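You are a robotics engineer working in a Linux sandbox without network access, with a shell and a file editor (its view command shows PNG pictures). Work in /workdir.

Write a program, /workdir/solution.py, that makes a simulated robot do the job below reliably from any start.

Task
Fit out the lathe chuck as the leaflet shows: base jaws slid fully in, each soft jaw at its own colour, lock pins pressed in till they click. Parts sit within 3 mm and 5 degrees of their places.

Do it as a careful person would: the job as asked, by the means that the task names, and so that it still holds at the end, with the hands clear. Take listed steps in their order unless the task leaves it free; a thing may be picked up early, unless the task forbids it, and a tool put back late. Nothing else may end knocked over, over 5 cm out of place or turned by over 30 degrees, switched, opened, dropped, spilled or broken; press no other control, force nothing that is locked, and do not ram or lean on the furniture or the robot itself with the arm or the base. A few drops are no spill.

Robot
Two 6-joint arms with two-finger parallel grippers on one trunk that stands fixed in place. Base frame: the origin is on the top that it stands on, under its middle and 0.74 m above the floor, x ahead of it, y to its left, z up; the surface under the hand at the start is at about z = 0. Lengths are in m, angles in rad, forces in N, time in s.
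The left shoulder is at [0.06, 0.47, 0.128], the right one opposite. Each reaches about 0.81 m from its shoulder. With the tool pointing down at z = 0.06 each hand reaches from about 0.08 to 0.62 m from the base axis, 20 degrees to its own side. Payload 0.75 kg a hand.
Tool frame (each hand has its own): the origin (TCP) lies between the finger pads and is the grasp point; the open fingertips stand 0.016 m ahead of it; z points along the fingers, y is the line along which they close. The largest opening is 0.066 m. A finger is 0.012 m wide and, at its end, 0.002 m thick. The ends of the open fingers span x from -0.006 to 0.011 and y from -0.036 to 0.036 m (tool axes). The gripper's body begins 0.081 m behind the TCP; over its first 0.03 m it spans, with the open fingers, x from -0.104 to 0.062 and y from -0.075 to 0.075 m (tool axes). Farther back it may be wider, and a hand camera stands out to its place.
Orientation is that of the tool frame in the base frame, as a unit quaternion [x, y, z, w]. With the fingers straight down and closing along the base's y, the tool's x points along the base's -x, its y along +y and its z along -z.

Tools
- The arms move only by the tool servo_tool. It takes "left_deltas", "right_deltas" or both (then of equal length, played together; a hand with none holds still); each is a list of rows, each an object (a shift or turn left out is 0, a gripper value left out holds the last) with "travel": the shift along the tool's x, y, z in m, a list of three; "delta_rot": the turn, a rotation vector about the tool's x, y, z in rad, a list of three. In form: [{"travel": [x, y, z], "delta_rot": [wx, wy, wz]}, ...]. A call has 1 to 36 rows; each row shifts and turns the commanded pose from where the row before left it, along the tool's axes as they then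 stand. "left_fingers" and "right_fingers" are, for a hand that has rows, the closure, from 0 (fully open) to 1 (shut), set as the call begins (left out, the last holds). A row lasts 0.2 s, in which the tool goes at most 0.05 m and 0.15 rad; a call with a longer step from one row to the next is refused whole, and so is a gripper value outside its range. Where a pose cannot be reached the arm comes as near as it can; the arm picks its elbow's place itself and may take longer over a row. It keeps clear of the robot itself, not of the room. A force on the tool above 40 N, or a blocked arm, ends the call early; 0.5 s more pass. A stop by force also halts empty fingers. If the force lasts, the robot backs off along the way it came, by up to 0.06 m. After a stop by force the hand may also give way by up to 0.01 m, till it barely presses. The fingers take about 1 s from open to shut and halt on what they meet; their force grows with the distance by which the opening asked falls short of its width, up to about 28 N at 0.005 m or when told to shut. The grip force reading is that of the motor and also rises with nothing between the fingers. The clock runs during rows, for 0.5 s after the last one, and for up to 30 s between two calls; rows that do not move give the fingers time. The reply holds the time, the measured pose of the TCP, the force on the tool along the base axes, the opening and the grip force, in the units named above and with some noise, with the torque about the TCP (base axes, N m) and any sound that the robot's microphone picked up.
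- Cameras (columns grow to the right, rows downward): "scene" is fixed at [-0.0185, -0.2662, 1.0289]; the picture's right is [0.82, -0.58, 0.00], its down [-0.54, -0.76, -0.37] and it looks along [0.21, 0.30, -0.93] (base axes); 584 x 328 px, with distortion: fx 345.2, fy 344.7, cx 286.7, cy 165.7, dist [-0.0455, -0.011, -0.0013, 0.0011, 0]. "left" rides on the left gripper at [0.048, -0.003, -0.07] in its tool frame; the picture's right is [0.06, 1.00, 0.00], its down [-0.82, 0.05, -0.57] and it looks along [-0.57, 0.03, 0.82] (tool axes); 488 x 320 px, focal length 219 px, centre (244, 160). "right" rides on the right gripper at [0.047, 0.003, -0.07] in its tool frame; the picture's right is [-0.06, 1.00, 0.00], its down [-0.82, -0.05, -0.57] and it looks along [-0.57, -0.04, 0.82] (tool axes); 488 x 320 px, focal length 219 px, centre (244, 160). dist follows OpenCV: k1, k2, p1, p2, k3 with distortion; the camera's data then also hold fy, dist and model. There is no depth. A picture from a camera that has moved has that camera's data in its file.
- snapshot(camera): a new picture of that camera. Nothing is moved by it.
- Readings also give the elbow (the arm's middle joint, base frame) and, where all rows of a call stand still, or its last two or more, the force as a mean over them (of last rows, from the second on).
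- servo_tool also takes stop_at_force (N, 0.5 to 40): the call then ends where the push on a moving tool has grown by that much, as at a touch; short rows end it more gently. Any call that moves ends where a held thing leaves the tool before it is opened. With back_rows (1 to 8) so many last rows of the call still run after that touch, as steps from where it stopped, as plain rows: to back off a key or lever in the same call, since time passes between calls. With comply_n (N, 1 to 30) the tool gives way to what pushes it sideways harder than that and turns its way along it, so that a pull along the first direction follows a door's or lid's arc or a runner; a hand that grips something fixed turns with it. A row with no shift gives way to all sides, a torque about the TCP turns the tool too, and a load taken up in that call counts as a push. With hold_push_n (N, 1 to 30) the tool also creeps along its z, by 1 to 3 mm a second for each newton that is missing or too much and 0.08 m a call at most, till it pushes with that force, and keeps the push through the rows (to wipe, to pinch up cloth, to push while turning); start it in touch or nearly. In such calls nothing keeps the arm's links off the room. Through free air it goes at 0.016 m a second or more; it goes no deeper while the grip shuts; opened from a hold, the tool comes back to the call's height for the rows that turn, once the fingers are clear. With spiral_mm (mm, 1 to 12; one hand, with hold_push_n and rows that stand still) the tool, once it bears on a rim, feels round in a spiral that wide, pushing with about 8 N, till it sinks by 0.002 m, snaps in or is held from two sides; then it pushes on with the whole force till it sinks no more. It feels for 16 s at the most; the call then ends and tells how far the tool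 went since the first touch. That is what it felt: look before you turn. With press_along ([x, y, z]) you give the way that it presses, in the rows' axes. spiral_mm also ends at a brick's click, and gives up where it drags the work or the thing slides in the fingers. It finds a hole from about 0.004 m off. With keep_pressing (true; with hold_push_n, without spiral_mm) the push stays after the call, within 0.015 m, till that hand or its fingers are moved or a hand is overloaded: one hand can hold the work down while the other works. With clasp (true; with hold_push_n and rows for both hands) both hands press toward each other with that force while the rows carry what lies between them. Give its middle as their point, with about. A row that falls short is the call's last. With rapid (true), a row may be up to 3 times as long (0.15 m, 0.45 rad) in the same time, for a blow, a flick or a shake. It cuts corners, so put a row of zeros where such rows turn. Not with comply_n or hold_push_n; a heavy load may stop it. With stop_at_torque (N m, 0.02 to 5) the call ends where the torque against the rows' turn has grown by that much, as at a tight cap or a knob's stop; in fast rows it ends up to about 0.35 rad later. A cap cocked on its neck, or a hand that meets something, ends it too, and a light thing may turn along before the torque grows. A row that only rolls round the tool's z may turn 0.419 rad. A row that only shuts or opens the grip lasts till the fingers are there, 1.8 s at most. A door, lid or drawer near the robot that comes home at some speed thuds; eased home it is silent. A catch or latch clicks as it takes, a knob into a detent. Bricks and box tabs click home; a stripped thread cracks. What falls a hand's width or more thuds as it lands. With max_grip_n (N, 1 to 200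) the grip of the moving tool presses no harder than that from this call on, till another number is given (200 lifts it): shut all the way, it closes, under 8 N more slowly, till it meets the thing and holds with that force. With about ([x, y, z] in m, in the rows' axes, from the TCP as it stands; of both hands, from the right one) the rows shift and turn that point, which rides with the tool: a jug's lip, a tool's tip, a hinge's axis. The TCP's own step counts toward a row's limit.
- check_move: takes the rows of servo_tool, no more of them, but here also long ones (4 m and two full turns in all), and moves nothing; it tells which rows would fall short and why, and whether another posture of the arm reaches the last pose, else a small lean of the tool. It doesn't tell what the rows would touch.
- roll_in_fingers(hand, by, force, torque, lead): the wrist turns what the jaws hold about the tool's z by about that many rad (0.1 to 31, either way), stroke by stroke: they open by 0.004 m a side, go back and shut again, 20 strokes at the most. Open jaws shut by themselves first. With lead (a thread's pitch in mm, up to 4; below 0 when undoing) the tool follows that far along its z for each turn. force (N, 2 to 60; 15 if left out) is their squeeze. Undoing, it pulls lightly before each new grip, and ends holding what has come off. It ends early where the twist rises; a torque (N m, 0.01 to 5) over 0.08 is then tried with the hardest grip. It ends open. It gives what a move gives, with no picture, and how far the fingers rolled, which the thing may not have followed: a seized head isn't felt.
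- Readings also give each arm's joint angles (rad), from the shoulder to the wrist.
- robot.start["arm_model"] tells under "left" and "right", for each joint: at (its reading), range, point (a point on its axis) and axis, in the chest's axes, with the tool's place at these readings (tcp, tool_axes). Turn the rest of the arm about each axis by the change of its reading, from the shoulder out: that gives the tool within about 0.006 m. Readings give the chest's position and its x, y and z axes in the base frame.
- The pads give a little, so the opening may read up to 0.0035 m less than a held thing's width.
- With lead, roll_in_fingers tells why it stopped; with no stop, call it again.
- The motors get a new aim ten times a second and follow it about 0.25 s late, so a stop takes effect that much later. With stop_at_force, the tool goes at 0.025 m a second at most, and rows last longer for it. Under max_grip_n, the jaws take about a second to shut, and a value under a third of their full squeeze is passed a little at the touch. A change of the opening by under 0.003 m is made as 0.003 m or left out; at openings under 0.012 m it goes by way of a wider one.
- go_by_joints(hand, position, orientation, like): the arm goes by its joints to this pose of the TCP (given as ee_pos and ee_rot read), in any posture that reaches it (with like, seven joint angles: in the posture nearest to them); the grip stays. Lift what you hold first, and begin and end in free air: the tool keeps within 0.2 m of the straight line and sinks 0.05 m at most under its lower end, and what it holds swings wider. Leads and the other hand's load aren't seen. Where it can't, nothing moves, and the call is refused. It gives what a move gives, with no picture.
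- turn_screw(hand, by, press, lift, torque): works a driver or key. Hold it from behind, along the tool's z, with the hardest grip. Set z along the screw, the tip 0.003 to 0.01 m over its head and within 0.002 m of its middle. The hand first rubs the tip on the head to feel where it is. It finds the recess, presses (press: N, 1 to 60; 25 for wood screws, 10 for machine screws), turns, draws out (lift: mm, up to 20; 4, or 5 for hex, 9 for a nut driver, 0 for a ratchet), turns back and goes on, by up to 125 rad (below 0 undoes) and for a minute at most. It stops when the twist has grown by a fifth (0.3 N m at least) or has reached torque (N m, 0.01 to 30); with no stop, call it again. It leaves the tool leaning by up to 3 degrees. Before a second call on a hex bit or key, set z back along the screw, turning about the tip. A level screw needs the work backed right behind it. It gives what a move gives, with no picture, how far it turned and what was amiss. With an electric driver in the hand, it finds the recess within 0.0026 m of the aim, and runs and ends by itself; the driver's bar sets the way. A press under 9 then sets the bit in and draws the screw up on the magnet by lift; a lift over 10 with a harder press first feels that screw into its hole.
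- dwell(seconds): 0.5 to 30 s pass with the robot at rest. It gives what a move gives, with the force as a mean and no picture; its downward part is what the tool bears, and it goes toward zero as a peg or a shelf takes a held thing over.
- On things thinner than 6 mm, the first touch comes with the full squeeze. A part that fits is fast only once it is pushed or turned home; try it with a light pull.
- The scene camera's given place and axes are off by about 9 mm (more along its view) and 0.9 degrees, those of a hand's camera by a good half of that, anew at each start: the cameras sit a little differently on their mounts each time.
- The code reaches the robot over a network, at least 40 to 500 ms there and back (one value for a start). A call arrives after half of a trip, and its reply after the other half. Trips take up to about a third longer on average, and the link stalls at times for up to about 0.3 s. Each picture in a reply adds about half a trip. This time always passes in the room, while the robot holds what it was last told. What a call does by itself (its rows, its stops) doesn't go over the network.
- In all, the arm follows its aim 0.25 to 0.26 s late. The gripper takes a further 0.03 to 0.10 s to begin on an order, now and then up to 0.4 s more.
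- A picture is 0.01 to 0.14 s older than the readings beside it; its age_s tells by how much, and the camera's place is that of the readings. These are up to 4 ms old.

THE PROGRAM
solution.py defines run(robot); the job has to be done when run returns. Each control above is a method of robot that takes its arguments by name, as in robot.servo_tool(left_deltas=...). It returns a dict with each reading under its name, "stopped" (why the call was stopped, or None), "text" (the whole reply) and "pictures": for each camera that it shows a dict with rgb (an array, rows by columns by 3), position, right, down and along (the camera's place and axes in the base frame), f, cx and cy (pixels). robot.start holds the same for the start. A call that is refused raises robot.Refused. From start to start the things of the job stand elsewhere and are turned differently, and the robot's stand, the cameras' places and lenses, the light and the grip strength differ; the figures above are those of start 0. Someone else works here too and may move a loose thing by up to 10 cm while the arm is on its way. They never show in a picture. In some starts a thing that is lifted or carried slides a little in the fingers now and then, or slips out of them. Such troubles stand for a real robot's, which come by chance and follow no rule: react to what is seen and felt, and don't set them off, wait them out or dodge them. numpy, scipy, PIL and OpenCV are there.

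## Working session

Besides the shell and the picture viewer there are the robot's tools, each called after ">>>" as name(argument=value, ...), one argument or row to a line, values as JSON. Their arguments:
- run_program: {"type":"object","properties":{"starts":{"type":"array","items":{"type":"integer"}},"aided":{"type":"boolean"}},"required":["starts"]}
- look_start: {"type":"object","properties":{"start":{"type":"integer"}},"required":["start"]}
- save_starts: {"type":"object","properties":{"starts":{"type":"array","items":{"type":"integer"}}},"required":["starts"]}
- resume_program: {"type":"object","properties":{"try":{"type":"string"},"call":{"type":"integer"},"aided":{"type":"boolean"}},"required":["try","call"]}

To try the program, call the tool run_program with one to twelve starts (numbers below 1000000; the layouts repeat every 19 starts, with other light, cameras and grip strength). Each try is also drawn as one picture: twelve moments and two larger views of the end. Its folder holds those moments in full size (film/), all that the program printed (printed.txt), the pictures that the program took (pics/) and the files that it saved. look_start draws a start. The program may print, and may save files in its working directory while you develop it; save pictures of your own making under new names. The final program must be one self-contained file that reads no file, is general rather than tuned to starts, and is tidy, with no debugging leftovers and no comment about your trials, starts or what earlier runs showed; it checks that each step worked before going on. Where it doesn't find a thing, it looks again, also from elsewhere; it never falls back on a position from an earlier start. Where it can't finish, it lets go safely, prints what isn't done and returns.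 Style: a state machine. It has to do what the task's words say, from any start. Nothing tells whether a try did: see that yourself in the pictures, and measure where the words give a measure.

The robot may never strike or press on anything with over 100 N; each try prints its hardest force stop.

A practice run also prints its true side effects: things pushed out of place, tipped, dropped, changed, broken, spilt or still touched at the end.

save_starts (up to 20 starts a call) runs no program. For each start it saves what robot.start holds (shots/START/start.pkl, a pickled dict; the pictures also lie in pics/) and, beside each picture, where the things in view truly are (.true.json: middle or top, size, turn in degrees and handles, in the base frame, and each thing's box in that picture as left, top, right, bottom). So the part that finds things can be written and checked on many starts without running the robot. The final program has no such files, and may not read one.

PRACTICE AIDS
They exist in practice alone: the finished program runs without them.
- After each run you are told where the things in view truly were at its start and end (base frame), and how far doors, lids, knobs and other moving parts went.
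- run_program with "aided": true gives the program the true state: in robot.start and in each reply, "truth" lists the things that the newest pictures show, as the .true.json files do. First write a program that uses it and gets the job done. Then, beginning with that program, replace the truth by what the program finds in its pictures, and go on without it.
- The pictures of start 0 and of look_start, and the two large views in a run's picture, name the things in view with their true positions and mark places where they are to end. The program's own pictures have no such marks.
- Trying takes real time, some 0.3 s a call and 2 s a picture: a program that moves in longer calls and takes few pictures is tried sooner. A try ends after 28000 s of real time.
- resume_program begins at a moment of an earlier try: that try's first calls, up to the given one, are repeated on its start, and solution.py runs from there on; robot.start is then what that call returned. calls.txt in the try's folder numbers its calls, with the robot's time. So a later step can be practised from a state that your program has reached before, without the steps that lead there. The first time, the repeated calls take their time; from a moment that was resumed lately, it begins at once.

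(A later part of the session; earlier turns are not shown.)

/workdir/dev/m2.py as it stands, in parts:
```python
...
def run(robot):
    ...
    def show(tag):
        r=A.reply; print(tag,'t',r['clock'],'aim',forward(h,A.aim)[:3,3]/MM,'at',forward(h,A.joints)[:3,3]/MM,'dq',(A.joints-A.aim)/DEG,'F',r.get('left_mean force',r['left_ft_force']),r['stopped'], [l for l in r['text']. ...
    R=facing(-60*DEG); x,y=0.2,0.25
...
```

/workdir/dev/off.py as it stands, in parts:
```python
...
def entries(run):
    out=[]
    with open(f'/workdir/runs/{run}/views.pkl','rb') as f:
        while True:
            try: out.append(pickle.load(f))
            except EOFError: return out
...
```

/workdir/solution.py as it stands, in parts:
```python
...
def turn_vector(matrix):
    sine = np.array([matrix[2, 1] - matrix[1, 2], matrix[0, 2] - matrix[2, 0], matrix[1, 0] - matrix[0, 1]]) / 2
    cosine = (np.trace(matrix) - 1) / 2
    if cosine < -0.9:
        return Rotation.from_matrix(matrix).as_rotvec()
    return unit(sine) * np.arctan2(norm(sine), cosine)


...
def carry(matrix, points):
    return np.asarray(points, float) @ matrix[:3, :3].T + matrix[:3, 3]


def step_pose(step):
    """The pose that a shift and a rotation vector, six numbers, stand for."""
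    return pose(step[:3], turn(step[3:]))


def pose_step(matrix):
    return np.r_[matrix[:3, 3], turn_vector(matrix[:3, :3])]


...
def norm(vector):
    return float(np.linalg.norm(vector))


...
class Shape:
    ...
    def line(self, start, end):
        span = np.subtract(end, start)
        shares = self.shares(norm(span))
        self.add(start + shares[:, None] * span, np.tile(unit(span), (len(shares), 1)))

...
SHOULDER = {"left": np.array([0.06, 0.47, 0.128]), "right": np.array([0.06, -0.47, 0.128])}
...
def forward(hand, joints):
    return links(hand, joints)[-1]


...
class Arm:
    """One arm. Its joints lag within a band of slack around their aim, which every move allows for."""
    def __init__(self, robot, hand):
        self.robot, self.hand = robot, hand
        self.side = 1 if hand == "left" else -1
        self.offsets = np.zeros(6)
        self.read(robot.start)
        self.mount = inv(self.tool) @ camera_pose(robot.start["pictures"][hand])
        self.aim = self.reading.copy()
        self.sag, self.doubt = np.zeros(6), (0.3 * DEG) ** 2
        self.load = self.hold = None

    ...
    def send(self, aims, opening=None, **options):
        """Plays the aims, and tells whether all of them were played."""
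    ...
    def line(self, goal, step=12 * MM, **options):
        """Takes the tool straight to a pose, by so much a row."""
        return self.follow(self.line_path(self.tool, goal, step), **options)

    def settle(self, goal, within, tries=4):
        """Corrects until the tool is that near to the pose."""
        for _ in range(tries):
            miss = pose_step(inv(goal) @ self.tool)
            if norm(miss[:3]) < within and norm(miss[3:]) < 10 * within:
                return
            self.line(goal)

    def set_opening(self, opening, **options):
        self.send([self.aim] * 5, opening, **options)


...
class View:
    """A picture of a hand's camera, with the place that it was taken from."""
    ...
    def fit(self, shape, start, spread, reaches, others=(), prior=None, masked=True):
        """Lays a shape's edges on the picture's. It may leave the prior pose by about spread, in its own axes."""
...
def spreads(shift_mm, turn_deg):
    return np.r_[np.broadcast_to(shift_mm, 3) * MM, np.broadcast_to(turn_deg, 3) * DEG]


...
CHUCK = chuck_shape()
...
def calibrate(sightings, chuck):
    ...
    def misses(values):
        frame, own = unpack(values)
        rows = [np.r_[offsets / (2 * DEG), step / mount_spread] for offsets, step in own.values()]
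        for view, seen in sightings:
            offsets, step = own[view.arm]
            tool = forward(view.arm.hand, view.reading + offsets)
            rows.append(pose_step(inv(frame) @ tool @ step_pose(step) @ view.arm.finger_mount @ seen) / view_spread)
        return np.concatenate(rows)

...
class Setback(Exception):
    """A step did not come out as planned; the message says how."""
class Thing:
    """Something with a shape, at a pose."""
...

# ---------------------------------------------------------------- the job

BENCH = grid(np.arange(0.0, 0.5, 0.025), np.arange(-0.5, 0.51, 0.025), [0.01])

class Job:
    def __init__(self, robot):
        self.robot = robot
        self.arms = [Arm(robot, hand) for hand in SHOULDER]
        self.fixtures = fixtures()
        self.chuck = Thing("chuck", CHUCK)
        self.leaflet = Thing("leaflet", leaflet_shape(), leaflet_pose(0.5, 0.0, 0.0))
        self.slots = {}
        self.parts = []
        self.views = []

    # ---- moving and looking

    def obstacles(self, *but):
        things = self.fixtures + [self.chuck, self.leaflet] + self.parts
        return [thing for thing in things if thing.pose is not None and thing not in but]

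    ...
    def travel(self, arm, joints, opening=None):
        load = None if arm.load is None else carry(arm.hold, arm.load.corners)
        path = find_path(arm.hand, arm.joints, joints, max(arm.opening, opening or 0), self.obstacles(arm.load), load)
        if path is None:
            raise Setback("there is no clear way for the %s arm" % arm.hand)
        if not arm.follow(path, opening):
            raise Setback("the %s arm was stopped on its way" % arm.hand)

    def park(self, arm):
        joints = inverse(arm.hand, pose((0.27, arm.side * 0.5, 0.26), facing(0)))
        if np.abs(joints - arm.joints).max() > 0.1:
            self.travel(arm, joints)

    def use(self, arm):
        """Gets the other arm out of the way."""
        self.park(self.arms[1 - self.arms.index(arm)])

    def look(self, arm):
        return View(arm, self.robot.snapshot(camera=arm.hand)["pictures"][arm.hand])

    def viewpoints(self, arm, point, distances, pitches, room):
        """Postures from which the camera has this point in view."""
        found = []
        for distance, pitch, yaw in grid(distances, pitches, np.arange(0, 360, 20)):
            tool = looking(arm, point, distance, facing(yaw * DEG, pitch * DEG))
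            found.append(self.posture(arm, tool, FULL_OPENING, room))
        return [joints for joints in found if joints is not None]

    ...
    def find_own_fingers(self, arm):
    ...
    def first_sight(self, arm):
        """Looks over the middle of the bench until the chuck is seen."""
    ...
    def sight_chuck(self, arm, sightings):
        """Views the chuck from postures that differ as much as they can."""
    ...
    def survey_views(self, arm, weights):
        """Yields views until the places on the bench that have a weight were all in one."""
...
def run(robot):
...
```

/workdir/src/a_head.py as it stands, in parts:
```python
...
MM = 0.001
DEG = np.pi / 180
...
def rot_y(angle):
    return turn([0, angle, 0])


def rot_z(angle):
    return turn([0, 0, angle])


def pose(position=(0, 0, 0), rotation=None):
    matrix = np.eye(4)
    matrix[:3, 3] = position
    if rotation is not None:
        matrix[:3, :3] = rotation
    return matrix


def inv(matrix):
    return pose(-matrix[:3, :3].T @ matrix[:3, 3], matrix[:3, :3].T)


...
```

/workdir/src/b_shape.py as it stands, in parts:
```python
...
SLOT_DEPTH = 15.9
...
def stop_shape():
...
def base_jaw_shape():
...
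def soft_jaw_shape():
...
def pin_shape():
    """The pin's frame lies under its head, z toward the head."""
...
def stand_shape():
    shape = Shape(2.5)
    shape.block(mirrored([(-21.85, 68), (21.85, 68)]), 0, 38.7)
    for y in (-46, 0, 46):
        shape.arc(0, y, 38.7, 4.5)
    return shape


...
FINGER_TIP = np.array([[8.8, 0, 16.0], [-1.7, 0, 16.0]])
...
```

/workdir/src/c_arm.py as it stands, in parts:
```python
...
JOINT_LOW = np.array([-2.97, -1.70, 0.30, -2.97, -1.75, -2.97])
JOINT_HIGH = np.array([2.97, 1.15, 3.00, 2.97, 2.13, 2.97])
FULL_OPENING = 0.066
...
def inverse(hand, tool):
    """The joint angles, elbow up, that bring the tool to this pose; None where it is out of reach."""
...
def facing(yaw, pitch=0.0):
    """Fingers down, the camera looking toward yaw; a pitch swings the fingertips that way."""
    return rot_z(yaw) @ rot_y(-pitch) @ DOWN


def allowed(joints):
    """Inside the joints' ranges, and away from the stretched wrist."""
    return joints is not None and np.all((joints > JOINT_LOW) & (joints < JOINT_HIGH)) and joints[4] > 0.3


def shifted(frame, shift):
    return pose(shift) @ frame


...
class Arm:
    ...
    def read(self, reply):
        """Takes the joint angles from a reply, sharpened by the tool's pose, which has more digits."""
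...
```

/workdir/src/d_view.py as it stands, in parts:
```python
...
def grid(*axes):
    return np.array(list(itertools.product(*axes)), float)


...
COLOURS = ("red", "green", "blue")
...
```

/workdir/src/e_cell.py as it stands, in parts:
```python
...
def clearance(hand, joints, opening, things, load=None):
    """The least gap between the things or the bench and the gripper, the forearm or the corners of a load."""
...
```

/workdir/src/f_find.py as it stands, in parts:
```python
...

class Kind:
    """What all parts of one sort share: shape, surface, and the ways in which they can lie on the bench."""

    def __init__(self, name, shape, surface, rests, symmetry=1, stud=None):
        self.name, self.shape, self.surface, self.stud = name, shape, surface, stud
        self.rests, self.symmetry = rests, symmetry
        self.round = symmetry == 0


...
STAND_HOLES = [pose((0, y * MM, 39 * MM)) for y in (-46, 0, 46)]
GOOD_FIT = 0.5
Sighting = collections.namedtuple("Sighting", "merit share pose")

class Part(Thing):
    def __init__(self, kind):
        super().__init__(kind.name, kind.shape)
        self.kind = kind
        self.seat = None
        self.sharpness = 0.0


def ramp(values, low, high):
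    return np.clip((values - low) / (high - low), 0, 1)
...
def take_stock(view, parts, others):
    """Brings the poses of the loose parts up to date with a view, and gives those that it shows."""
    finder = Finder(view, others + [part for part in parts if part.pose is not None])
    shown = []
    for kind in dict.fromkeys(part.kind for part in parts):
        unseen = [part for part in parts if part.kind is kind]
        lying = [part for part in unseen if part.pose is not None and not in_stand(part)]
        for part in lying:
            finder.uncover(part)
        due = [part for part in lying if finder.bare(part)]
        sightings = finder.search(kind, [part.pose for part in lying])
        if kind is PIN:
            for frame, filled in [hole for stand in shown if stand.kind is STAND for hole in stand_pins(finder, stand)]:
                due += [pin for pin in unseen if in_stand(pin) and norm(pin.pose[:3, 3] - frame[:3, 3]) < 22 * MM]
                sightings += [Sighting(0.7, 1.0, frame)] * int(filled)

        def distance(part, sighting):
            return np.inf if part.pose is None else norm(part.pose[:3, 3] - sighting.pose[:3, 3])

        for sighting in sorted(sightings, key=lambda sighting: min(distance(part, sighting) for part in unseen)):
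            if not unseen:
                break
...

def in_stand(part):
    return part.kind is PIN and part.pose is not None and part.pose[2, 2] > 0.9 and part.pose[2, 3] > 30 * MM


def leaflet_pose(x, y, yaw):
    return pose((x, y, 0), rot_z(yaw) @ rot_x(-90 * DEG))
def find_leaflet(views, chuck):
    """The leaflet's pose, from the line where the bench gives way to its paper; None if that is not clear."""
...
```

```bash
cd /workdir && python3 - <<'E'
import re
s=open('src/f_find.py').read()
old=s[s.index('class Kind:'):s.index('GOOD_FIT = 0.5')]
s=s.replace(old,'')
s=s.replace('''class Part(Thing):
    def __init__(self, kind):
        super().__init__(kind.name, kind.shape)
        self.kind = kind
        self.seat = None
        self.sharpness = 0.0


''','')
s=s.replace('''def in_stand(part):
    return part.kind is PIN and part.pose is not None and part.pose[2, 2] > 0.9 and part.pose[2, 3] > 30 * MM


''','').replace('in_stand(part)','part.in_stand').replace('in_stand(pin)','pin.in_stand')
open('src/g_find.py','w').write(s)
E
rm src/f_find.py
cat > src/f_part.py <<'E'


# ---------------------------------------------------------------- the parts and their seats

Hold = collections.namedtuple("Hold", "pose width")


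class Kind:
    """What all parts of one sort share: shape, surface, how they can lie on the bench and how they can be held."""

    def __init__(self, name, shape, surface, rests, holds=(), symmetry=1, stud=None):
        self.name, self.shape, self.surface, self.stud = name, shape, surface, stud
        self.rests, self.holds, self.symmetry = rests, holds, symmetry
        self.round = symmetry == 0

    def spins(self, frame):
        """The poses that stand for the same as this one, as far as they matter for gripping."""
        if not self.round:
            return [frame]
        if abs(frame[2, 2]) > 0.9:
            angles = np.arange(0, 360, 15) * DEG
        else:
            angles = np.arctan2(frame[2, 1], frame[2, 0]) + np.array([0, 180]) * DEG
        return [frame @ pose(rotation=rot_z(angle)) for angle in angles]


def resting(shape, rotation):
    """The pose in which a shape, so turned, lies on the bench with its middle over the origin."""
    corners = np.vstack(shape.corners) @ rotation.T
    middle = (corners.min(0) + corners.max(0)) / 2
    return pose((-middle[0], -middle[1], -corners[:, 2].min()), rotation)


def pinch(point, width, depth, flips=(0, 180), rotation=None):
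    """The holds that close along y on a point, with the fingertips that far beyond it; all in mm and degrees."""
    pad = pose((FINGER_TIP.mean(0) - [0, 0, depth]) * MM)
    return [Hold(pad @ inv(pose(np.array(point) * MM, rotation) @ pose(rotation=facing(flip, pitch))), width * MM)
            for flip, pitch in grid(flips, np.arange(0, 360, 7.5)) * DEG]


STOP = Kind("work stop", stop_shape(), "brass", [pose()], pinch((0, 0, 29), 19.5, 6, [0]), symmetry=0)
BASE_JAW = Kind("base jaw", base_jaw_shape(), "black", [pose()], pinch((1, 0, 25.5), 21, 6),
                stud=np.array([19.1, 0, 39.0]) * MM)
SOFT_JAWS = {colour: Kind(colour + " soft jaw", soft_jaw_shape(), colour, [pose()], pinch((4, 0, 13), 30, 6))
             for colour in COLOURS}
PIN = Kind("lock pin", pin_shape(), "steel", [resting(pin_shape(), rot_y(82.5 * DEG))],
           pinch((0, 0, 8), 16, 3.5, [0]), symmetry=0)
STAND = Kind("pin stand", stand_shape(), "black", [pose()], symmetry=2)
STAND_HOLES = [pose((0, y * MM, 39 * MM)) for y in (-46, 0, 46)]


class Part(Thing):
    def __init__(self, kind):
        super().__init__(kind.name, kind.shape)
        self.kind = kind
        self.seat = None
        self.sharpness = 0.0

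    @property
    def in_stand(self):
        return self.kind is PIN and self.pose is not None and self.pose[2, 2] > 0.9 and self.pose[2, 3] > 30 * MM


class Seat:
    """A place for a part. The way in is a list of shifts from it, from the first, in free air, to the last."""

    def __init__(self, name, kind, frame, way_in):
        self.name, self.kind, self.pose, self.way_in = name, kind, frame, np.array(way_in) * MM
        self.part, self.done = None, False


def chuck_seats(chuck, slots):
    """The seats, in the leaflet's steps."""
    steps = [[Seat("the work stop", STOP, chuck @ pose((0, 0, -SLOT_DEPTH * MM)), [(0, 0, 50), (0, 0, 22), (0, 0, 0)])],
             [], [], []]
    for colour, angle in slots.items():
        base = chuck @ pose(rotation=rot_z(angle)) @ pose(np.array([54.2, 0, -SLOT_DEPTH]) * MM)
        soft = base @ pose(np.array([-1.3, 0, 26.0]) * MM)
        pin = base @ pose(np.array([-1.8, 0, 49.8]) * MM)
        slide = np.array([(76, 0, 35), (68, 0, 3), (34, 0, 0), (0, 0, 0)]) @ base[:3, :3].T
        steps[1].append(Seat("the base jaw at " + colour, BASE_JAW, base, slide))
        steps[2].append(Seat("the %s soft jaw" % colour, SOFT_JAWS[colour], soft, [(0, 0, 45), (0, 0, 19), (0, 0, 0)]))
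        steps[3].append(Seat("the lock pin at " + colour, PIN, pin, [(0, 0, 65), (0, 0, 36), (0, 0, 12)]))
    return steps
E
cat > src/h_plan.py <<'E'


# ---------------------------------------------------------------- planning how to take and place a part

Take = collections.namedtuple("Take", "cost arm hold start opening")
Put = collections.namedtuple("Put", "cost seat goal")
Move = collections.namedtuple("Move", "cost part take put")
STANDOFF = 50 * MM
LIFT = 45 * MM
RELEASE = 12 * MM


def backed(tool, distance):
    return tool @ pose((0, 0, -distance))


def strain(hand, stations, things):
    """How awkward a series of tool poses is, each with its opening and the room it needs; inf if it cannot be done."""
    postures, worst = [], 0.0
    for tool, _, _ in stations:
        joints = inverse(hand, tool) if tool[2, 2] < -0.3 else None
        if not allowed(joints) or postures and np.abs(joints - postures[-1]).max() > 0.8:
            return np.inf
        postures.append(joints)
    for joints, (tool, opening, needed) in zip(postures, stations):
        spare = clearance(hand, joints, opening, things) - needed
        if spare < 0:
            return np.inf
        limits = np.exp(-np.minimum(joints - JOINT_LOW, JOINT_HIGH - joints) / 0.15).sum()
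        worst = max(worst, 3 * limits + 2 * np.exp(-spare / (2 * MM)) + 2 * np.exp((0.3 - joints[4]) / 0.2))
    return worst + 4 * (1 + stations[0][0][2, 2])


def takes(arms, kind, frame, things):
    """The ways of picking up a part that lies at a pose, best first."""
    found = []
    for arm, hold, start in itertools.product(arms, kind.holds, kind.spins(frame)):
        tool = start @ inv(hold.pose)
        if abs(tool[2, 1]) > 0.3:
            continue
        for penalty, opening in ((0, hold.width + 14 * MM), (2, hold.width + 7 * MM)):
            cost = strain(arm.hand, [(tool, opening, 1.5 * MM), (backed(tool, 0.4 * STANDOFF), opening, 3 * MM),
                                     (backed(tool, STANDOFF), FULL_OPENING, 5 * MM),
                                     (shifted(tool, (0, 0, LIFT)), hold.width, 4 * MM)], things)
            if cost < np.inf:
                found.append(Take(cost + penalty, arm, hold, start, opening))
                break
    return sorted(found, key=lambda take: take.cost)


def best_put(arm, hold, seat, things):
    """The best way of bringing a part, so held, to a seat; its cost is inf if there is none."""
    best = Put(np.inf, seat, None)
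    for goal in seat.kind.spins(seat.pose):
        tools = [shifted(goal, shift) @ inv(hold.pose) for shift in seat.way_in]
        stations = [(tools[0], hold.width, 12 * MM)] + [(tool, hold.width, 1.5 * MM) for tool in tools[1:-1]]
        stations += [(tools[-1], hold.width + RELEASE, 1.5 * MM), (backed(tools[-1], STANDOFF), FULL_OPENING, 4 * MM)]
        cost = strain(arm.hand, stations, things)
        if seat.kind is BASE_JAW and hold.pose[0, 0] > 0:
            cost += 1.5
        if cost < best.cost:
            best = Put(cost, seat, goal)
    return best


def direct_move(arms, part, seat, things):
    """The best way of taking a part straight to a seat, or None."""
    puts, best = {}, None
    for take in takes(arms, part.kind, part.pose, things):
        if best and take.cost >= best.cost:
            break
        key = take.arm, id(take.hold)
        if key not in puts:
            puts[key] = best_put(take.arm, take.hold, seat, things)
        cost = take.cost + puts[key].cost
        if cost < (best.cost if best else np.inf):
            best = Move(cost, part, take, puts[key])
    return best
E
cat > dev/q1.py <<'E'
exec(open('/workdir/dev/off.py').read())
def truth(n):
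    T={}
    for f in glob.glob(f'/workdir/shots/{n}/pics/*.true.json'):
        for t in json.load(open(f))['things']: T[t['name'],tuple(t['centre'])]=t
    return list(T.values())
print([t for t in truth(0) if 'lock' in t['name']])
E
python3 dev/q1.py; python3 - <<'E'
import pickle
d=pickle.load(open('/workdir/dev/chuck1.pkl','rb')); print(type(d), list(d.items())[:2] if isinstance(d,dict) else d[:2])
E
```

```text
[{'name': 'lock pin', 'centre': [0.108, -0.31, 0.007], 'size': [0.016, 0.016, 0.047], 'yaw': -164.0, 'tilt': 82, 'foot_top_z': [-0.004, 0.018]}, {'name': 'lock pin', 'centre': [0.242, -0.399, 0.007], 'size': [0.016, 0.016, 0.047], 'yaw': 159.0, 'tilt': 83, 'foot_top_z': [-0.006, 0.019]}, {'name': 'lock pin', 'centre': [0.301, -0.365, 0.007], 'size': [0.016, 0.016, 0.047], 'yaw': -71.0, 'tilt': 83, 'foot_top_z': [-0.006, 0.019]}]
<class 'tuple'> ({'R': 85, 'Rt': np.float64(83.53991884544354), 'cz': np.float64(1.6507065348901622), 'mouth': np.float64(15.988721888251687), 'slot': np.float64(10.857079763510471), 'lip1': np.float64(65.97307456403593), 'lip2': np.float64(71.2451961630024), 'end': np.float64(24.180110588162062), 'dx': np.float64(62.04096799998475), 'dy': np.float64(27.011305799300835), 'dr': np.float64(6.122766141660409), 'lipz': np.float64(8.070389274132724), 'depth': np.float64(15.866029051533117), 'sr': np.float64(58.01160104946466), 'srr': np.float64(7.556387782158253), 'bore': np.float64(20.797957163675726), 'h1': np.float64(58.270328015583985), 'h': np.float64(60.471926089402764), 'Rf': np.float64(99.66706622436304)}, [(0, array([[-0.09609608,  0.99532057, -0.01012476, -0.00827478],
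       [ 0.84113617,  0.08664031,  0.53383837, -0.03738817],
       [ 0.53221752,  0.04278348, -0.84552592,  0.17237109],
       [ 0.        ,  0.        ,  0.        ,  1.        ]])), (1, array([[ 0.81041611,  0.58434668, -0.04200808,  0.0057487 ],
       [ 0.50095257, -0.65400858,  0.56685033, -0.0424771 ],
       [ 0.30376347, -0.4804287 , -0.82274907,  0.17092202],
       [ 0.        ,  0.        ,  0.        ,  1.        ]])), (2, array([[ 0.9109239 , -0.41227602, -0.01568865,  0.00815025],
       [-0.31780005, -0.7254132 ,  0.61055615, -0.05928038],
       [-0.26309841, -0.55118433, -0.79181757,  0.17031971],
       [ 0.        ,  0.        ,  0.        ,  1.        ]])), (3, array([[ 0.9158934 , -0.39793011, -0.05282912,  0.00161746],
       [-0.1764564 , -0.51731371,  0.83740651, -0.03965993],
       [-0.36055849, -0.75765306, -0.54402152,  0.130535  ],
       [ 0.        ,  0.        ,  0.        ,  1.        ]])), (4, array([[ 0.91227406, -0.40330171, -0.07144067, -0.00465667],
       [-0.02637647, -0.23191076,  0.97237939, -0.04718677],
       [-0.40873014, -0.88519214, -0.22220384,  0.1582821 ],
       [ 0.        ,  0.        ,  0.        ,  1.        ]])), (5, array([[ 0.80406435,  0.58943914, -0.07773046, -0.00255779],
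       [ 0.31432877, -0.31047825,  0.89710684, -0.03268514],
       [ 0.50465626, -0.74576455, -0.43492217,  0.16517137],
       [ 0.        ,  0.        ,  0.        ,  1.        ]])), (6, array([[-0.09357326,  0.99454496, -0.04609083, -0.01551038],
       [ 0.45347914,  0.08378789,  0.88731971, -0.03516899],
       [ 0.8863412 ,  0.06212817, -0.4588457 ,  0.16371909],
       [ 0.        ,  0.        ,  0.        ,  1.        ]])), (7, array([[-0.08468724,  0.99401319, -0.06903513, -0.0153452 ],
       [ 0.21280592,  0.0857289 ,  0.97332636, -0.0355869 ],
       [ 0.97341754,  0.06773724, -0.21879203,  0.16825631],
       [ 0.        ,  0.        ,  0.        ,  1.        ]])), (8, array([[-0.90823123,  0.41753118,  0.02799548, -0.0161791 ],
       [ 0.36486469,  0.7573575 ,  0.54155645, -0.0443181 ],
       [ 0.20491411,  0.50207304, -0.84019811,  0.15632813],
       [ 0.        ,  0.        ,  0.        ,  1.        ]])), (9, array([[-0.91236846,  0.4062888 ,  0.05013186, -0.01399687],
       [ 0.39146241,  0.83006713,  0.39717217, -0.04222214],
       [ 0.1197538 ,  0.3819921 , -0.91637387,  0.1487089 ],
       [ 0.        ,  0.        ,  0.        ,  1.        ]])), (10, array([[ 0.91675439, -0.39902771, -0.01839246,  0.00410925],
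       [-0.30613569, -0.73142429,  0.60934345,  0.01678131],
       [-0.25659761, -0.55298769, -0.79269305,  0.12632893],
       [ 0.        ,  0.        ,  0.        ,  1.        ]])), (11, array([[ 0.915418  , -0.39789619, -0.0607331 , -0.00527093],
       [-0.1038012 , -0.37915689,  0.91949191, -0.00659539],
       [-0.3888897 , -0.83541527, -0.38838914,  0.15218645],
       [ 0.        ,  0.        ,  0.        ,  1.        ]])), (12, array([[ 0.91425859, -0.40120528, -0.0562633 , -0.01107298],
       [-0.00368451, -0.14710528,  0.98911398, -0.0332923 ],
       [-0.40511438, -0.90409864, -0.13597051,  0.16354997],
       [ 0.        ,  0.        ,  0.        ,  1.        ]])), (13, array([[ 0.99340672,  0.07143393, -0.08966767, -0.0357162 ],
       [ 0.09804997, -0.12409146,  0.98741456, -0.03145995],
       [ 0.05940791, -0.98969617, -0.13027738,  0.14794341],
       [ 0.        ,  0.        ,  0.        ,  1.        ]]))])
```

```bash
cd /workdir && python3 - <<'E'
s=open('src/j_job.py').read()
s=s.replace("# ---------------------------------------------------------------- the job","# ---------------------------------------------------------------- moving and looking around")
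s=s.replace("class Job:\n",'class Workplace:\n    """The arms and what is known of their surroundings."""\n\n')
s=s.replace('''        self.parts = []
        self.views = []

    # ---- moving and looking
''','''        self.parts = [Part(kind) for kind in [STAND, STOP, *SOFT_JAWS.values()] + [BASE_JAW] * 3 + [PIN] * 3]
''')
s=s.replace('''load = None if arm.load is None else carry(arm.hold, arm.load.corners)''','''load = None if arm.load is None else carry(arm.hold, np.vstack([arm.load.corners, arm.load.shape.points[::6]]))''')
s=s.replace('''    def viewpoints(self''','''    def take_stock(self, view):
        loose = [part for part in self.parts if part.seat is None and part is not view.arm.load]
        return take_stock(view, loose, [thing for thing in self.obstacles(*loose) if thing.name != "far bench"])

    def viewpoints(self''')
open('src/i_place.py','w').write(s)
s=open('src/h_plan.py').read()
a=s.index('def takes('); b=s.index('def best_put(')
s=s[:a]+'''def tilt_cost(tool):
    return 10 * (1 + tool[2, 2])


def reaches_for(kind, frame):
    """The holds that could be taken on a part at a pose, each with the spin that goes with it, most upright first."""
    found = [(start @ inv(hold.pose), hold, start) for hold in kind.holds for start in kind.spins(frame)]
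    return sorted((way for way in found if way[0][2, 2] < -0.5 and abs(way[0][2, 1]) < 0.3), key=lambda way: way[0][2, 2])


def best_take(arm, hold, start, things):
    """How a part at a pose is taken with a hold; the cost is inf if it cannot be."""
    tool = start @ inv(hold.pose)
    for penalty, opening in ((0, hold.width + 14 * MM), (2, hold.width + 7 * MM)):
        cost = strain(arm.hand, [(tool, opening, 1.5 * MM), (backed(tool, 0.4 * STANDOFF), opening, 3 * MM),
                                 (backed(tool, STANDOFF), FULL_OPENING, 5 * MM),
                                 (shifted(tool, (0, 0, LIFT)), hold.width, 4 * MM)], things)
        if cost < np.inf:
            break
    return Take(cost + penalty, arm, hold, start, opening)


'''+s[b:]
s=s.replace("worst + 4 * (1 + stations[0][0][2, 2])","worst + tilt_cost(stations[0][0])")
a=s.index('def direct_move(')
s=s[:a]+'''def direct_move(arms, part, seat, things):
    """The best way of taking a part straight to a seat; its cost is inf if there is none."""
    puts, best = {}, Move(np.inf, part, None, None)
    for (tool, hold, start), arm in itertools.product(reaches_for(part.kind, part.pose), arms):
        key = arm, id(hold)
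        if tilt_cost(tool) + (puts[key].cost if key in puts else 0) >= best.cost:
            continue
        take = best_take(arm, hold, start, things)
        if take.cost < best.cost:
            if key not in puts:
                puts[key] = best_put(arm, hold, seat, things)
            cost = take.cost + puts[key].cost + 0.1 * norm(inverse(arm.hand, tool) - arm.joints)
            if cost < best.cost:
                best = Move(cost, part, take, puts[key])
    return best
'''
open('src/h_plan.py','w').write(s)
E
rm src/j_job.py
cat > src/j_job.py <<'E'


# ---------------------------------------------------------------- the job, as a state machine

class Job(Workplace):
    """Each state is a method that does one thing, checks it, and returns the next state."""

    def __init__(self, robot):
        super().__init__(robot)
        self.steps, self.move = [], None
        self.drift = np.eye(4)

    def get_bearings(self):
        left, right = self.arms
        self.find_own_fingers(right)
        self.park(right)
        self.find_own_fingers(left)
        self.first_sight(left)
        sightings = []
        for arm in self.arms:
            self.use(arm)
            self.sight_chuck(arm, sightings)
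        self.steps = chuck_seats(self.chuck.pose, self.slots)
        return self.survey

    def survey(self):
        views = []
        for arm in self.arms[::-1]:
            self.use(arm)
            near = (BENCH[:, 1] * arm.side > -0.01) & (np.abs(BENCH[:, 1]) < 0.46) & (BENCH[:, 0] < 0.46)
            for view in self.survey_views(arm, 1.0 * near):
                self.take_stock(view)
                views.append(view)
        leaflet = find_leaflet(views, self.chuck.pose)
        if leaflet is not None:
            self.leaflet.pose = leaflet
        return self.choose

    def choose(self):
        seats = next((step for step in self.steps if not all(seat.done for seat in step)), None)
        if seats is None:
            return self.finish
        moves = []
        for seat in seats:
            if not seat.done:
                parts = [part for part in self.parts if part.kind is seat.kind and part.seat is None and part.pose is not None]
                moves.append(min((direct_move(self.arms, part, seat, self.obstacles(part)) for part in parts),
                                 key=lambda move: move.cost))
        moves = [move for move in moves if move.cost < np.inf]
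        if not moves:
            raise Setback("no move")
        self.move = max(moves, key=lambda move: move.cost)
        return self.approach

    def approach(self):
        _, part, take, put = self.move
        arm, tool = take.arm, take.start @ inv(take.hold.pose)
        self.use(arm)
        self.travel(arm, inverse(arm.hand, backed(tool, STANDOFF)), FULL_OPENING)
        part.sharpness = 0.0
        if part not in self.take_stock(self.look(arm)):
            raise Setback("the %s is not where it was" % part.name)
        start = min(part.kind.spins(part.pose), key=lambda start: norm(pose_step(inv(take.start) @ start)[3:]))
        self.move = self.move._replace(take=best_take(arm, take.hold, start, self.obstacles(part)))
        if self.move.take.cost == np.inf or norm(start[:3, 3] - take.start[:3, 3]) > 15 * MM:
            return self.choose
        return self.grasp

    def grasp(self):
        _, part, take, _ = self.move
        arm, tool = take.arm, take.start @ inv(take.hold.pose)
        arm.line(backed(tool, 0.55 * STANDOFF), opening=take.opening)
        arm.settle(backed(tool, 0.55 * STANDOFF), 1.2 * MM)
        if not arm.line(tool, 5 * MM, stop_at_force=20):
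            raise Setback("the fingers met something at the " + part.name)
        arm.settle(tool, 1 * MM)
        arm.set_opening(0)
        if abs(arm.opening - take.hold.width) > 4 * MM:
            raise Setback("the fingers missed the " + part.name)
        arm.load, arm.hold = part, centred(inv(arm.tool) @ take.start, take.hold.pose)
        part.pose = None
        arm.line(shifted(arm.tool, (0, 0, LIFT)), 9 * MM)
        return self.bring

    def bring(self):
        _, part, take, put = self.move
        arm = take.arm
        self.drift = np.eye(4)
        self.travel(arm, inverse(arm.hand, self.tool_for(put.seat.way_in[0])))
        self.sight_load(arm)
        arm.line(self.tool_for(put.seat.way_in[1]), 8 * MM)
        self.sight_load(arm)
        arm.settle(self.tool_for(put.seat.way_in[1]), 0.6 * MM)
        return {BASE_JAW: self.slide_in, PIN: self.stick_in}.get(part.kind, self.set_down)

    def tool_for(self, shift):
        """The tool's pose that has the held part that far from its goal."""
        return self.drift @ shifted(self.move.put.goal, shift) @ inv(self.move.take.arm.hold)

    def gap(self):
        """How far the held part is from its goal, in the seat's axes."""
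        arm, put = self.move.take.arm, self.move.put
        return carry(inv(self.drift @ put.seat.pose), (arm.tool @ arm.hold)[:3, 3])

    def sight_load(self, arm):
        view = self.look(arm)
        part = arm.load
        frame = view.fit(part.shape, view.tool @ arm.hold, spreads((2, 0.3, 2), (0.4, 3, 0.4)), (6, 4, 3, 2, 1.5))
        arm.hold = inv(view.tool) @ frame
        others = [Thing(part.name, part.shape, frame)] + [other for other in self.parts if other.seat]
        chuck = view.fit(CHUCK, self.chuck.pose, spreads(1.0, 0.2), (4, 3, 2, 1.5), others)
        self.drift = chuck @ inv(self.chuck.pose)

    def set_down(self):
        arm = self.move.take.arm
        arm.line(self.tool_for((0, 0, -2 * MM)), 3 * MM, free=False)
        if self.gap()[2] > 1.5 * MM:
            raise Setback("%s does not go down" % self.move.put.seat.name)
        return self.release

    def slide_in(self):
        arm, seat = self.move.take.arm, self.move.put.seat
        for x, z, step in ((51, 2.5, 4), (51, -1.2, 2), (34, -0.6, 3), (-4, -0.3, 5)):
            arm.line(self.tool_for(seat.pose[:3, :3] @ (x, 0, z) * MM), step * MM, free=False)
            if self.gap()[0] > (x + 7) * MM:
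                raise Setback("%s does not slide in" % seat.name)
        return self.release

    def stick_in(self):
        arm, seat = self.move.take.arm, self.move.put.seat
        for z in (24, 10):
            arm.line(self.tool_for((0, 0, z * MM)), 3 * MM, free=False, stop_at_force=15)
            if self.gap()[2] > (z + 4) * MM:
                raise Setback("%s does not go in" % seat.name)
        return self.release

    def release(self):
        _, part, take, put = self.move
        arm = take.arm
        part.pose, part.seat, put.seat.part = inv(self.drift) @ arm.tool @ arm.hold, put.seat, part
        arm.load = None
        arm.send([arm.reading] * 4, take.hold.width + RELEASE)
        arm.line(backed(arm.tool, 0.5 * STANDOFF), 6 * MM)
        arm.line(backed(arm.tool, 0.5 * STANDOFF), opening=FULL_OPENING)
        return self.check

    def check(self):
        _, part, take, put = self.move
        view = self.look(take.arm)
        put.seat.done = True
        return self.choose

    def finish(self):
        for arm in self.arms:
            self.park(arm)
        return None


def centred(seen, planned):
    """The hold that results when the fingers close on a part: squared up and centred between them."""
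    step = pose_step(seen @ inv(planned))
    return step_pose(step * [1, 0, 1, 0, 1, 0]) @ planned
E
cat > dev/log.py <<'E'


import pickle, time, sys
np.set_printoptions(precision=1, suppress=True, linewidth=190)
LOG=[]; TAG=['']; CALLS=[0]; VERB=[1]
class Counting:
    def __init__(s,r): s.r=r; s.start=r.start; s.Refused=r.Refused
    def __getattr__(s,n):
        f=getattr(s.r,n)
        def g(**k):
            rep=f(**k); CALLS[0]+=1
            extra=[l for l in rep['text'].split('\n') if l and not l.startswith(('left_','right_','chest','clock','left joints','right joints'))] if n!='snapshot' else []
            if extra: print('      #',CALLS[0],' '.join(extra)[:260])
            return rep
        return g
def look(self,arm):
    rep=self.robot.snapshot(camera=arm.hand); pic=rep['pictures'][arm.hand]
    e=dict(i=len(LOG),tag=TAG[0],hand=arm.hand,pic=pic,reading=arm.reading.copy(),opening=arm.opening,offsets=arm.offsets.copy(),mount=arm.mount.copy(),truth=rep.get('truth'),clock=arm.reply['clock'],
           load=arm.load and arm.load.name,hold=None if arm.hold is None else arm.hold.copy(),chuck=self.chuck.pose,slots=self.slots,parts=[(p.name,None if p.pose is None else p.pose.copy(),p.seat and p.seat.name) for p in self.parts],leaflet=self.leaflet.pose,call=CALLS[0],
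           seat=self.move and self.move.put and self.move.put.seat.name,part=self.move and self.parts.index(self.move.part))
    LOG.append(e); pickle.dump(e,open('views.pkl','ab'))
    return View(arm,pic)
Workplace.look=look
ARMKEYS=('offsets','mount','finger_mount','aim','sag','doubt')
def dump(J):
    d=dict(arms=[{k:copy.deepcopy(getattr(a,k)) for k in ARMKEYS} for a in J.arms],chuck=J.chuck.pose,slots=J.slots,leaflet=J.leaflet.pose,
           parts=[(p.pose,p.sharpness,p.seat and p.seat.name) for p in J.parts],done=[s.done for st in J.steps for s in st],last=[{k:v for k,v in a.reply.items() if k!='pictures'} for a in J.arms])
    pickle.dump(d,open(f'state{CALLS[0]}.pkl','wb'))
def restore(J,d):
    for a,v in zip(J.arms,d['arms']): a.__dict__.update(v)
    J.chuck.pose,J.slots,J.leaflet.pose=d['chuck'],d['slots'],d['leaflet']; J.steps=chuck_seats(J.chuck.pose,J.slots); seats=[s for st in J.steps for s in st]
    for s,dn in zip(seats,d['done']): s.done=dn
    for p,(T,sh,sn) in zip(J.parts,d['parts']):
        p.pose,p.sharpness=T,sh
        if sn: p.seat=[s for s in seats if s.name==sn][0]; p.seat.part=p
S1=spreads(1,1)
def pitch_of(T): return np.degrees(np.arctan2(T[2,0],-T[2,2]))
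_sl=Job.sight_load
def sight_load(self,arm):
    h=arm.hold; r=_sl(self,arm); g=self.move.put.goal
    print('    sight',len(LOG)-1,'hold',pose_step(inv(h)@arm.hold)/S1,'drift',pose_step(inv(g)@self.drift@g)/S1); return r
Job.sight_load=sight_load
_follow=Arm.follow; JOB=[None]
def follow(self,path,opening=None,free=True,**k):
    r=_follow(self,path,opening,free,**k); J=JOB[0]
    if VERB[0] and (not free or VERB[0]>1):
        want=forward(self.hand,path[-1])
        print('    push',CALLS[0],'miss',(self.tool[:3,3]-want[:3,3])/MM,turn_vector(self.tool[:3,:3]@want[:3,:3].T)/DEG,'gap',J.gap()/MM if self.load else '','F',np.array(self.reply[self.hand+'_ft_force']),'w %.1f'%(self.opening/MM))
    return r
Arm.follow=follow
def drive(robot,resume=None):
    import os
    if resume:
        robot.start['pictures']={h:dict(position=[0,0,0],right=[1,0,0],down=[0,1,0],along=[0,0,1]) for h in SHOULDER}
        d=pickle.load(open(resume,'rb')); CALLS[0]=int(resume.split('state')[-1][:-4])
        robot.start.update({k:v for k,v in max(d['last'],key=lambda r:r['clock']).items() if k not in robot.start})
    J=JOB[0]=Job(Counting(robot)); state=J.get_bearings
    if resume: restore(J,d); state=J.choose
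    while state:
        TAG[0]=state.__name__; t0=time.process_time()
        if TAG[0]=='choose': dump(J)
        try: nxt=state()
        except Setback as e:
            print('SETBACK in',TAG[0],e); a=J.move.take.arm if J.move and J.move.take else J.arms[0]; J.look(a); return
        if TAG[0]=='choose' and nxt.__name__=='approach':
            m=J.move; print(f"{CALLS[0]} t={max(a.reply['clock'] for a in J.arms):.0f} {m.put.seat.name}: {m.take.arm.hand} cost {m.take.cost:.1f}+{m.put.cost:.1f} pitch {pitch_of(m.take.start@inv(m.take.hold.pose)):.0f}>{pitch_of(m.put.goal@inv(m.take.hold.pose)):.0f} cpu {time.process_time()-t0:.1f}")
        if TAG[0]=='grasp': a=J.move.take.arm; print('    grasp w %.1f'%(a.opening/MM),pose_step(a.hold@inv(J.move.take.hold.pose))/S1)
        state=nxt
E
cat > dev/mk.sh <<'E'
#!/bin/bash
# dev build; optional arg: state file to resume from
cd /workdir
( cat src/*.py dev/log.py; echo; echo "def run(robot):"; if [ -n "$1" ]; then echo "    drive(robot,'/workdir/runs/$1.pkl')"; else echo "    drive(robot)"; fi ) > solution.py
python3 -m py_compile solution.py
E
chmod +x dev/mk.sh; dev/mk.sh; ls src; sed -i "s/^exec(open('\/workdir\/dev\/off.py').read())$/&/" dev/q1.py; python3 -c "
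exec(open('/workdir/dev/off.py').read()); print(len(STOP.holds),len(BASE_JAW.holds))"
```

```text
a_head.py
b_shape.py
c_arm.py
d_view.py
e_cell.py
f_part.py
g_find.py
h_plan.py
i_place.py
j_job.py
48 96
```

>>> run_program(
  starts=[0],
  aided=true,
)

```text
start 0: the program ran to its end; ended at 658 s after 309 calls; force stops 0; side effects: none; picture: runs/012_start0/film.png
truly, at the start (base frame, m): brass work stop middle [0.271, 0.352, 0.022], turned -129.0 degrees; base jaw middle [0.102, 0.142, 0.02], turned -148.0 degrees; red soft jaw middle [0.222, -0.232, 0.012], turned -92.0 degrees; base jaw middle [0.285, 0.251, 0.02], turned -29.0 degrees; blue soft jaw middle [0.39, -0.081, 0.012], turned -85.0 degrees; base jaw middle [0.381, 0.039, 0.02], turned 127.0 degrees; green soft jaw middle [0.115, -0.141, 0.012], turned -3.0 degrees; lock pin middle [0.108, -0.31, 0.007], turned -164.0 degrees; lock pin middle [0.242, -0.399, 0.007], turned 159.0 degrees; lock pin middle [0.301, -0.365, 0.007], turned -71.0 degrees; leaflet middle [0.552, 0.076, 0.133], turned -91.0 degrees; black pin stand middle [0.255, -0.305, 0.02], turned -90.0 degrees
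truly, at the end (base frame, m): brass work stop middle [0.245, 0.0, 0.076], turned -87.0 degrees; base jaw middle [0.273, -0.047, 0.074], turned -60.0 degrees; red soft jaw middle [0.193, 0.0, 0.092], turned -180.0 degrees; base jaw middle [0.191, 0.0, 0.074], turned -180.0 degrees; blue soft jaw middle [0.272, -0.045, 0.092], turned -60.0 degrees; base jaw middle [0.273, 0.048, 0.074], turned 60.0 degrees; green soft jaw middle [0.272, 0.046, 0.092], turned 60.0 degrees; lock pin middle [0.193, 0.0, 0.11], turned -53.0 degrees; lock pin middle [0.272, 0.046, 0.11], turned -177.0 degrees; lock pin middle [0.182, -0.129, 0.007], turned 2.0 degrees; black pin stand middle [0.255, -0.305, 0.02], turned -90.0 degrees; leaflet middle [0.552, 0.076, 0.133], turned -91.0 degrees; oil can middle [0.62, 0.5, 0.093], turned -70.0 degrees
    push 172 miss [2.1 3.1 0.6] [ 0.5 -0.2  0.1] gap [ 0.1 -0.3  0.3] F [-0.8  3.  -6.9] w 21.0
176 t=399 the green soft jaw: right cost 0.8+0.4 pitch -7>-7 cpu 0.2
    grasp w 29.4 [0.4 0.  0.2 0.  0.1 0. ]
    sight 49 hold [ 0.3  0.  -1.2 -0.  -0.8  0. ] drift [-0.3 -0.3  1.8 -0.1 -0.   0. ]
    sight 50 hold [ 0. -0. -0.  0. -0.  0.] drift [-0.4 -0.1 -0.4 -0.1 -0.   0. ]
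    push 196 miss [0.4 0.1 1.7] [ 0.1 -0.   0.2] gap [ 0.3 -0.3 -0.3] F [2.  3.4 3.5] w 29.4
200 t=447 the red soft jaw: right cost 0.4+0.1 pitch -0>0 cpu 0.1
    grasp w 29.4 [ 1.   0.  -0.   0.   0.1  0. ]
    sight 53 hold [-0.2 -0.  -4.2  0.   0.  -0.1] drift [ 0.4  0.1  0.   0.1  0.  -0. ]
    sight 54 hold [ 0.   0.   0.  -0.  -0.1 -0. ] drift [ 0.  -0.2  0.   0.  -0.   0. ]
    push 220 miss [ 0.5 -0.7  1.6] [ 0.3  0.  -0.2] gap [-0.5  0.6 -0.4] F [0.5 2.1 1.1] w 29.4
224 t=490 the blue soft jaw: right cost 0.5+0.1 pitch 0>0 cpu 0.0
    grasp w 29.4 [-0.  0. -0.  0. -0.  0.]
    sight 57 hold [-0.2  0.1 -1.5  0.1 -0.3 -0.3] drift [-0.1  0.1 -0.6  0.1 -0.   0. ]
    sight 58 hold [ 0.1  0.  -0.1  0.1 -0.1 -0.1] drift [-0.2  0.1 -0.2  0.1  0.   0. ]
    push 242 miss [0.8 0.2 1.5] [-0.  0. -0.] gap [ 0.3  0.8 -0.5] F [ 1.  -0.2  1.5] w 29.4
246 t=530 the lock pin at green: right cost 2.5+4.0 pitch 31>-53 cpu 1.8
    grasp w 14.6 [0.8 0.  0.3 0.  0.2 0. ]
    sight 61 hold [ 0.7  0.2  1.4  0.   2.9 -0. ] drift [-0.   0.1 -0.   0.  -0.   0. ]
    sight 62 hold [ 1.  -0.1  0.3 -0.1 -1.3 -0. ] drift [ 0.1  0.2 -0.2  0.   0.  -0. ]
    push 265 miss [ 0.5 -0.2 -1.7] [-0.4 -0.1 -0. ] gap [-0.  -0.7 22.3] F [ 0.3 -1.4 -1.4] w 14.6
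    push 266 miss [0.6 0.8 3.2] [-0.1 -0.7  0. ] gap [ 1.1 -0.3 13.3] F [-0.3 -1.6  3.2] w 14.6
270 t=579 the lock pin at red: right cost 1.8+5.1 pitch 23>-60 cpu 1.0
    grasp w 14.3 [1.  0.  0.8 0.  0.1 0. ]
    sight 65 hold [ 0.5  0.1  0.2  0.1  1.4 -0. ] drift [ 0.  0. -0.  0.  0. -0.]
    sight 66 hold [ 0.3  0.  -0.   0.1  0.5  0. ] drift [ 0.3  0.1  0.4  0.  -0.   0. ]
    push 291 miss [ 1.  -0.8 -1.7] [-0.3  0.2 -0.1] gap [-1.   0.9 22.2] F [ 0.3 -0.2  0. ] w 14.6
    push 292 miss [0.6 0.  3. ] [ 0.4  0.3 -0.4] gap [-0.6 -0.2 13.1] F [-1.5 -1.6  3.2] w 14.6
296 t=629 the lock pin at blue: right cost 4.4+6.2 pitch -15>67 cpu 0.2
    grasp w 14.6 [0.8 0.  0.6 0.  0.1 0. ]
      # 308 heard: thud stopped in row 15 (right hand): the held thing left the tool; the commanded pose is now the measured one
SETBACK in bring the right arm was stopped on its way
```

```bash
cd /workdir && head -40 runs/012_start0/printed.txt; ls runs/012_start0/
```

```text
72 t=198 the work stop: left cost 0.2+0.2 pitch 0>0 cpu 1.0
    grasp w 19.3 [ 0.1  0.  -0.7  0.  -0.1  0. ]
    sight 33 hold [-0.2 -0.  -0.1 -0.  -0.2 -0. ] drift [-0.2  0.1 -0.2 -0.  -0.1 -0. ]
    sight 34 hold [-0.1  0.1  0.1 -0.   0.  -0. ] drift [-0.   0.1 -0.   0.  -0.1 -0.1]
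    push 93 miss [-0.4  0.2  2.3] [-0.1  0.   0.1] gap [ 0.4 -0.1  0.3] F [-0.5  0.2 -2. ] w 19.3
97 t=243 the base jaw at blue: left cost 0.9+2.4 pitch -23>-23 cpu 1.2
    grasp w 21.3 [-1.3  0.  -0.1  0.  -0.1  0. ]
    sight 37 hold [ 0.5 -0.1 -0.5 -0.2  0.1  0.1] drift [-0.  0.  0.  0.  0. -0.]
    sight 38 hold [-0.  -0.   0.  -0.1  0.  -0. ] drift [-0.  0.  0.  0.  0. -0.]
    push 116 miss [ 0.2 -1.2 -2.3] [0.2 0.  0.1] gap [52.  -0.4  0.2] F [ 2.3 -3.7 -4. ] w 21.3
    push 117 miss [ 0.6 -2.1  1.3] [-0.4 -0.2  0. ] gap [53.4 -0.5  0.1] F [ 0.4 -0.8 -3.5] w 21.3
    push 118 miss [ 0.4 -1.1  0.4] [-0.  -0.3  0. ] gap [35.3 -0.  -0.2] F [ 2.  -4.5 -2.5] w 21.3
    push 119 miss [ 1.9 -3.2  0.2] [-0.3 -0.5  0. ] gap [ 0.   0.2 -0.1] F [  3.8 -10.8  -7.2] w 21.3
123 t=296 the base jaw at red: left cost 0.1+0.8 pitch 0>0 cpu 0.5
    grasp w 21.0 [-0.2  0.  -0.   0.  -0.   0. ]
    sight 41 hold [ 0.6 -0.   0.1 -0.1 -0.7  0.1] drift [ 0. -0.  0.  0.  0. -0.]
    sight 42 hold [ 0.3  0.  -0.2 -0.1 -0.4 -0.1] drift [ 0. -0.  0.  0.  0. -0.]
    push 146 miss [-0.8 -0.   0.7] [-0.2  0.1 -0.1] gap [51.9  0.2  3.2] F [ 0.3 -1.9 -2.6] w 21.0
    push 147 miss [-0.7 -0.5  0.6] [-0.1  0.1  0. ] gap [51.8  0.6 -0.6] F [-0.7  1.  -2.8] w 21.0
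    push 148 miss [-2.1  0.3  0.5] [-0.1  0.1 -0.1] gap [36.2 -0.2 -0.1] F [ 0.5 -2.3 -3.4] w 21.0
    push 149 miss [-3.7 -0.   0.9] [-0.   0.4 -0.3] gap [-0.1  0.1  0.6] F [-1.5  3.3 -8.5] w 21.0
153 t=354 the base jaw at green: left cost 0.3+2.3 pitch 0>0 cpu 0.1
    grasp w 21.0 [0.8 0.  1.1 0.  0.1 0. ]
    sight 45 hold [-0.6 -0.   0.1  0.1  1.4 -0. ] drift [ 0.2 -0.  -0.1  0.1  0.1  0. ]
    sight 46 hold [-0.  -0.   0.5  0.   0.1 -0. ] drift [-0.2 -0.  -0.1 -0.   0.1  0. ]
    push 169 miss [-0.2  2.4  0.2] [ 0.1 -0.1  0.2] gap [53.1  1.3  2.8] F [-0.7  1.8 -4.4] w 21.0
    push 170 miss [-0.2 -0.1  1.6] [-0.2 -0.2  0.1] gap [50.7 -0.   0.4] F [-0.1  1.  -3.5] w 21.0
    push 171 miss [-0.3  0.6  1.7] [ 0.1 -0.1  0.1] gap [34.5  0.6  1.1] F [-0.3  1.4 -5. ] w 21.0
    push 172 miss [2.1 3.1 0.6] [ 0.5 -0.2  0.1] gap [ 0.1 -0.3  0.3] F [-0.8  3.  -6.9] w 21.0
176 t=399 the green soft jaw: right cost 0.8+0.4 pitch -7>-7 cpu 0.2
    grasp w 29.4 [0.4 0.  0.2 0.  0.1 0. ]
    sight 49 hold [ 0.3  0.  -1.2 -0.  -0.8  0. ] drift [-0.3 -0.3  1.8 -0.1 -0.   0. ]
    sight 50 hold [ 0. -0. -0.  0. -0.  0.] drift [-0.4 -0.1 -0.4 -0.1 -0.   0. ]
    push 196 miss [0.4 0.1 1.7] [ 0.1 -0.   0.2] gap [ 0.3 -0.3 -0.3] F [2.  3.4 3.5] w 29.4
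200 t=447 the red soft jaw: right cost 0.4+0.1 pitch -0>0 cpu 0.1
    grasp w 29.4 [ 1.   0.  -0.   0.   0.1  0. ]
    sight 53 hold [-0.2 -0.  -4.2  0.   0.  -0.1] drift [ 0.4  0.1  0.   0.1  0.  -0. ]
    sight 54 hold [ 0.   0.   0.  -0.  -0.1 -0. ] drift [ 0.  -0.2  0.   0.  -0.   0. ]
    push 220 miss [ 0.5 -0.7  1.6] [ 0.3  0.  -0.2] gap [-0.5  0.6 -0.4] F [0.5 2.1 1.1] w 29.4
224 t=490 the blue soft jaw: right cost 0.5+0.1 pitch 0>0 cpu 0.0
calls.txt
film
film.png
pics
printed.txt
solution.py
state123.pkl
state153.pkl
state176.pkl
state200.pkl
state224.pkl
state246.pkl
state270.pkl
state296.pkl
state72.pkl
state97.pkl
views.pkl
```

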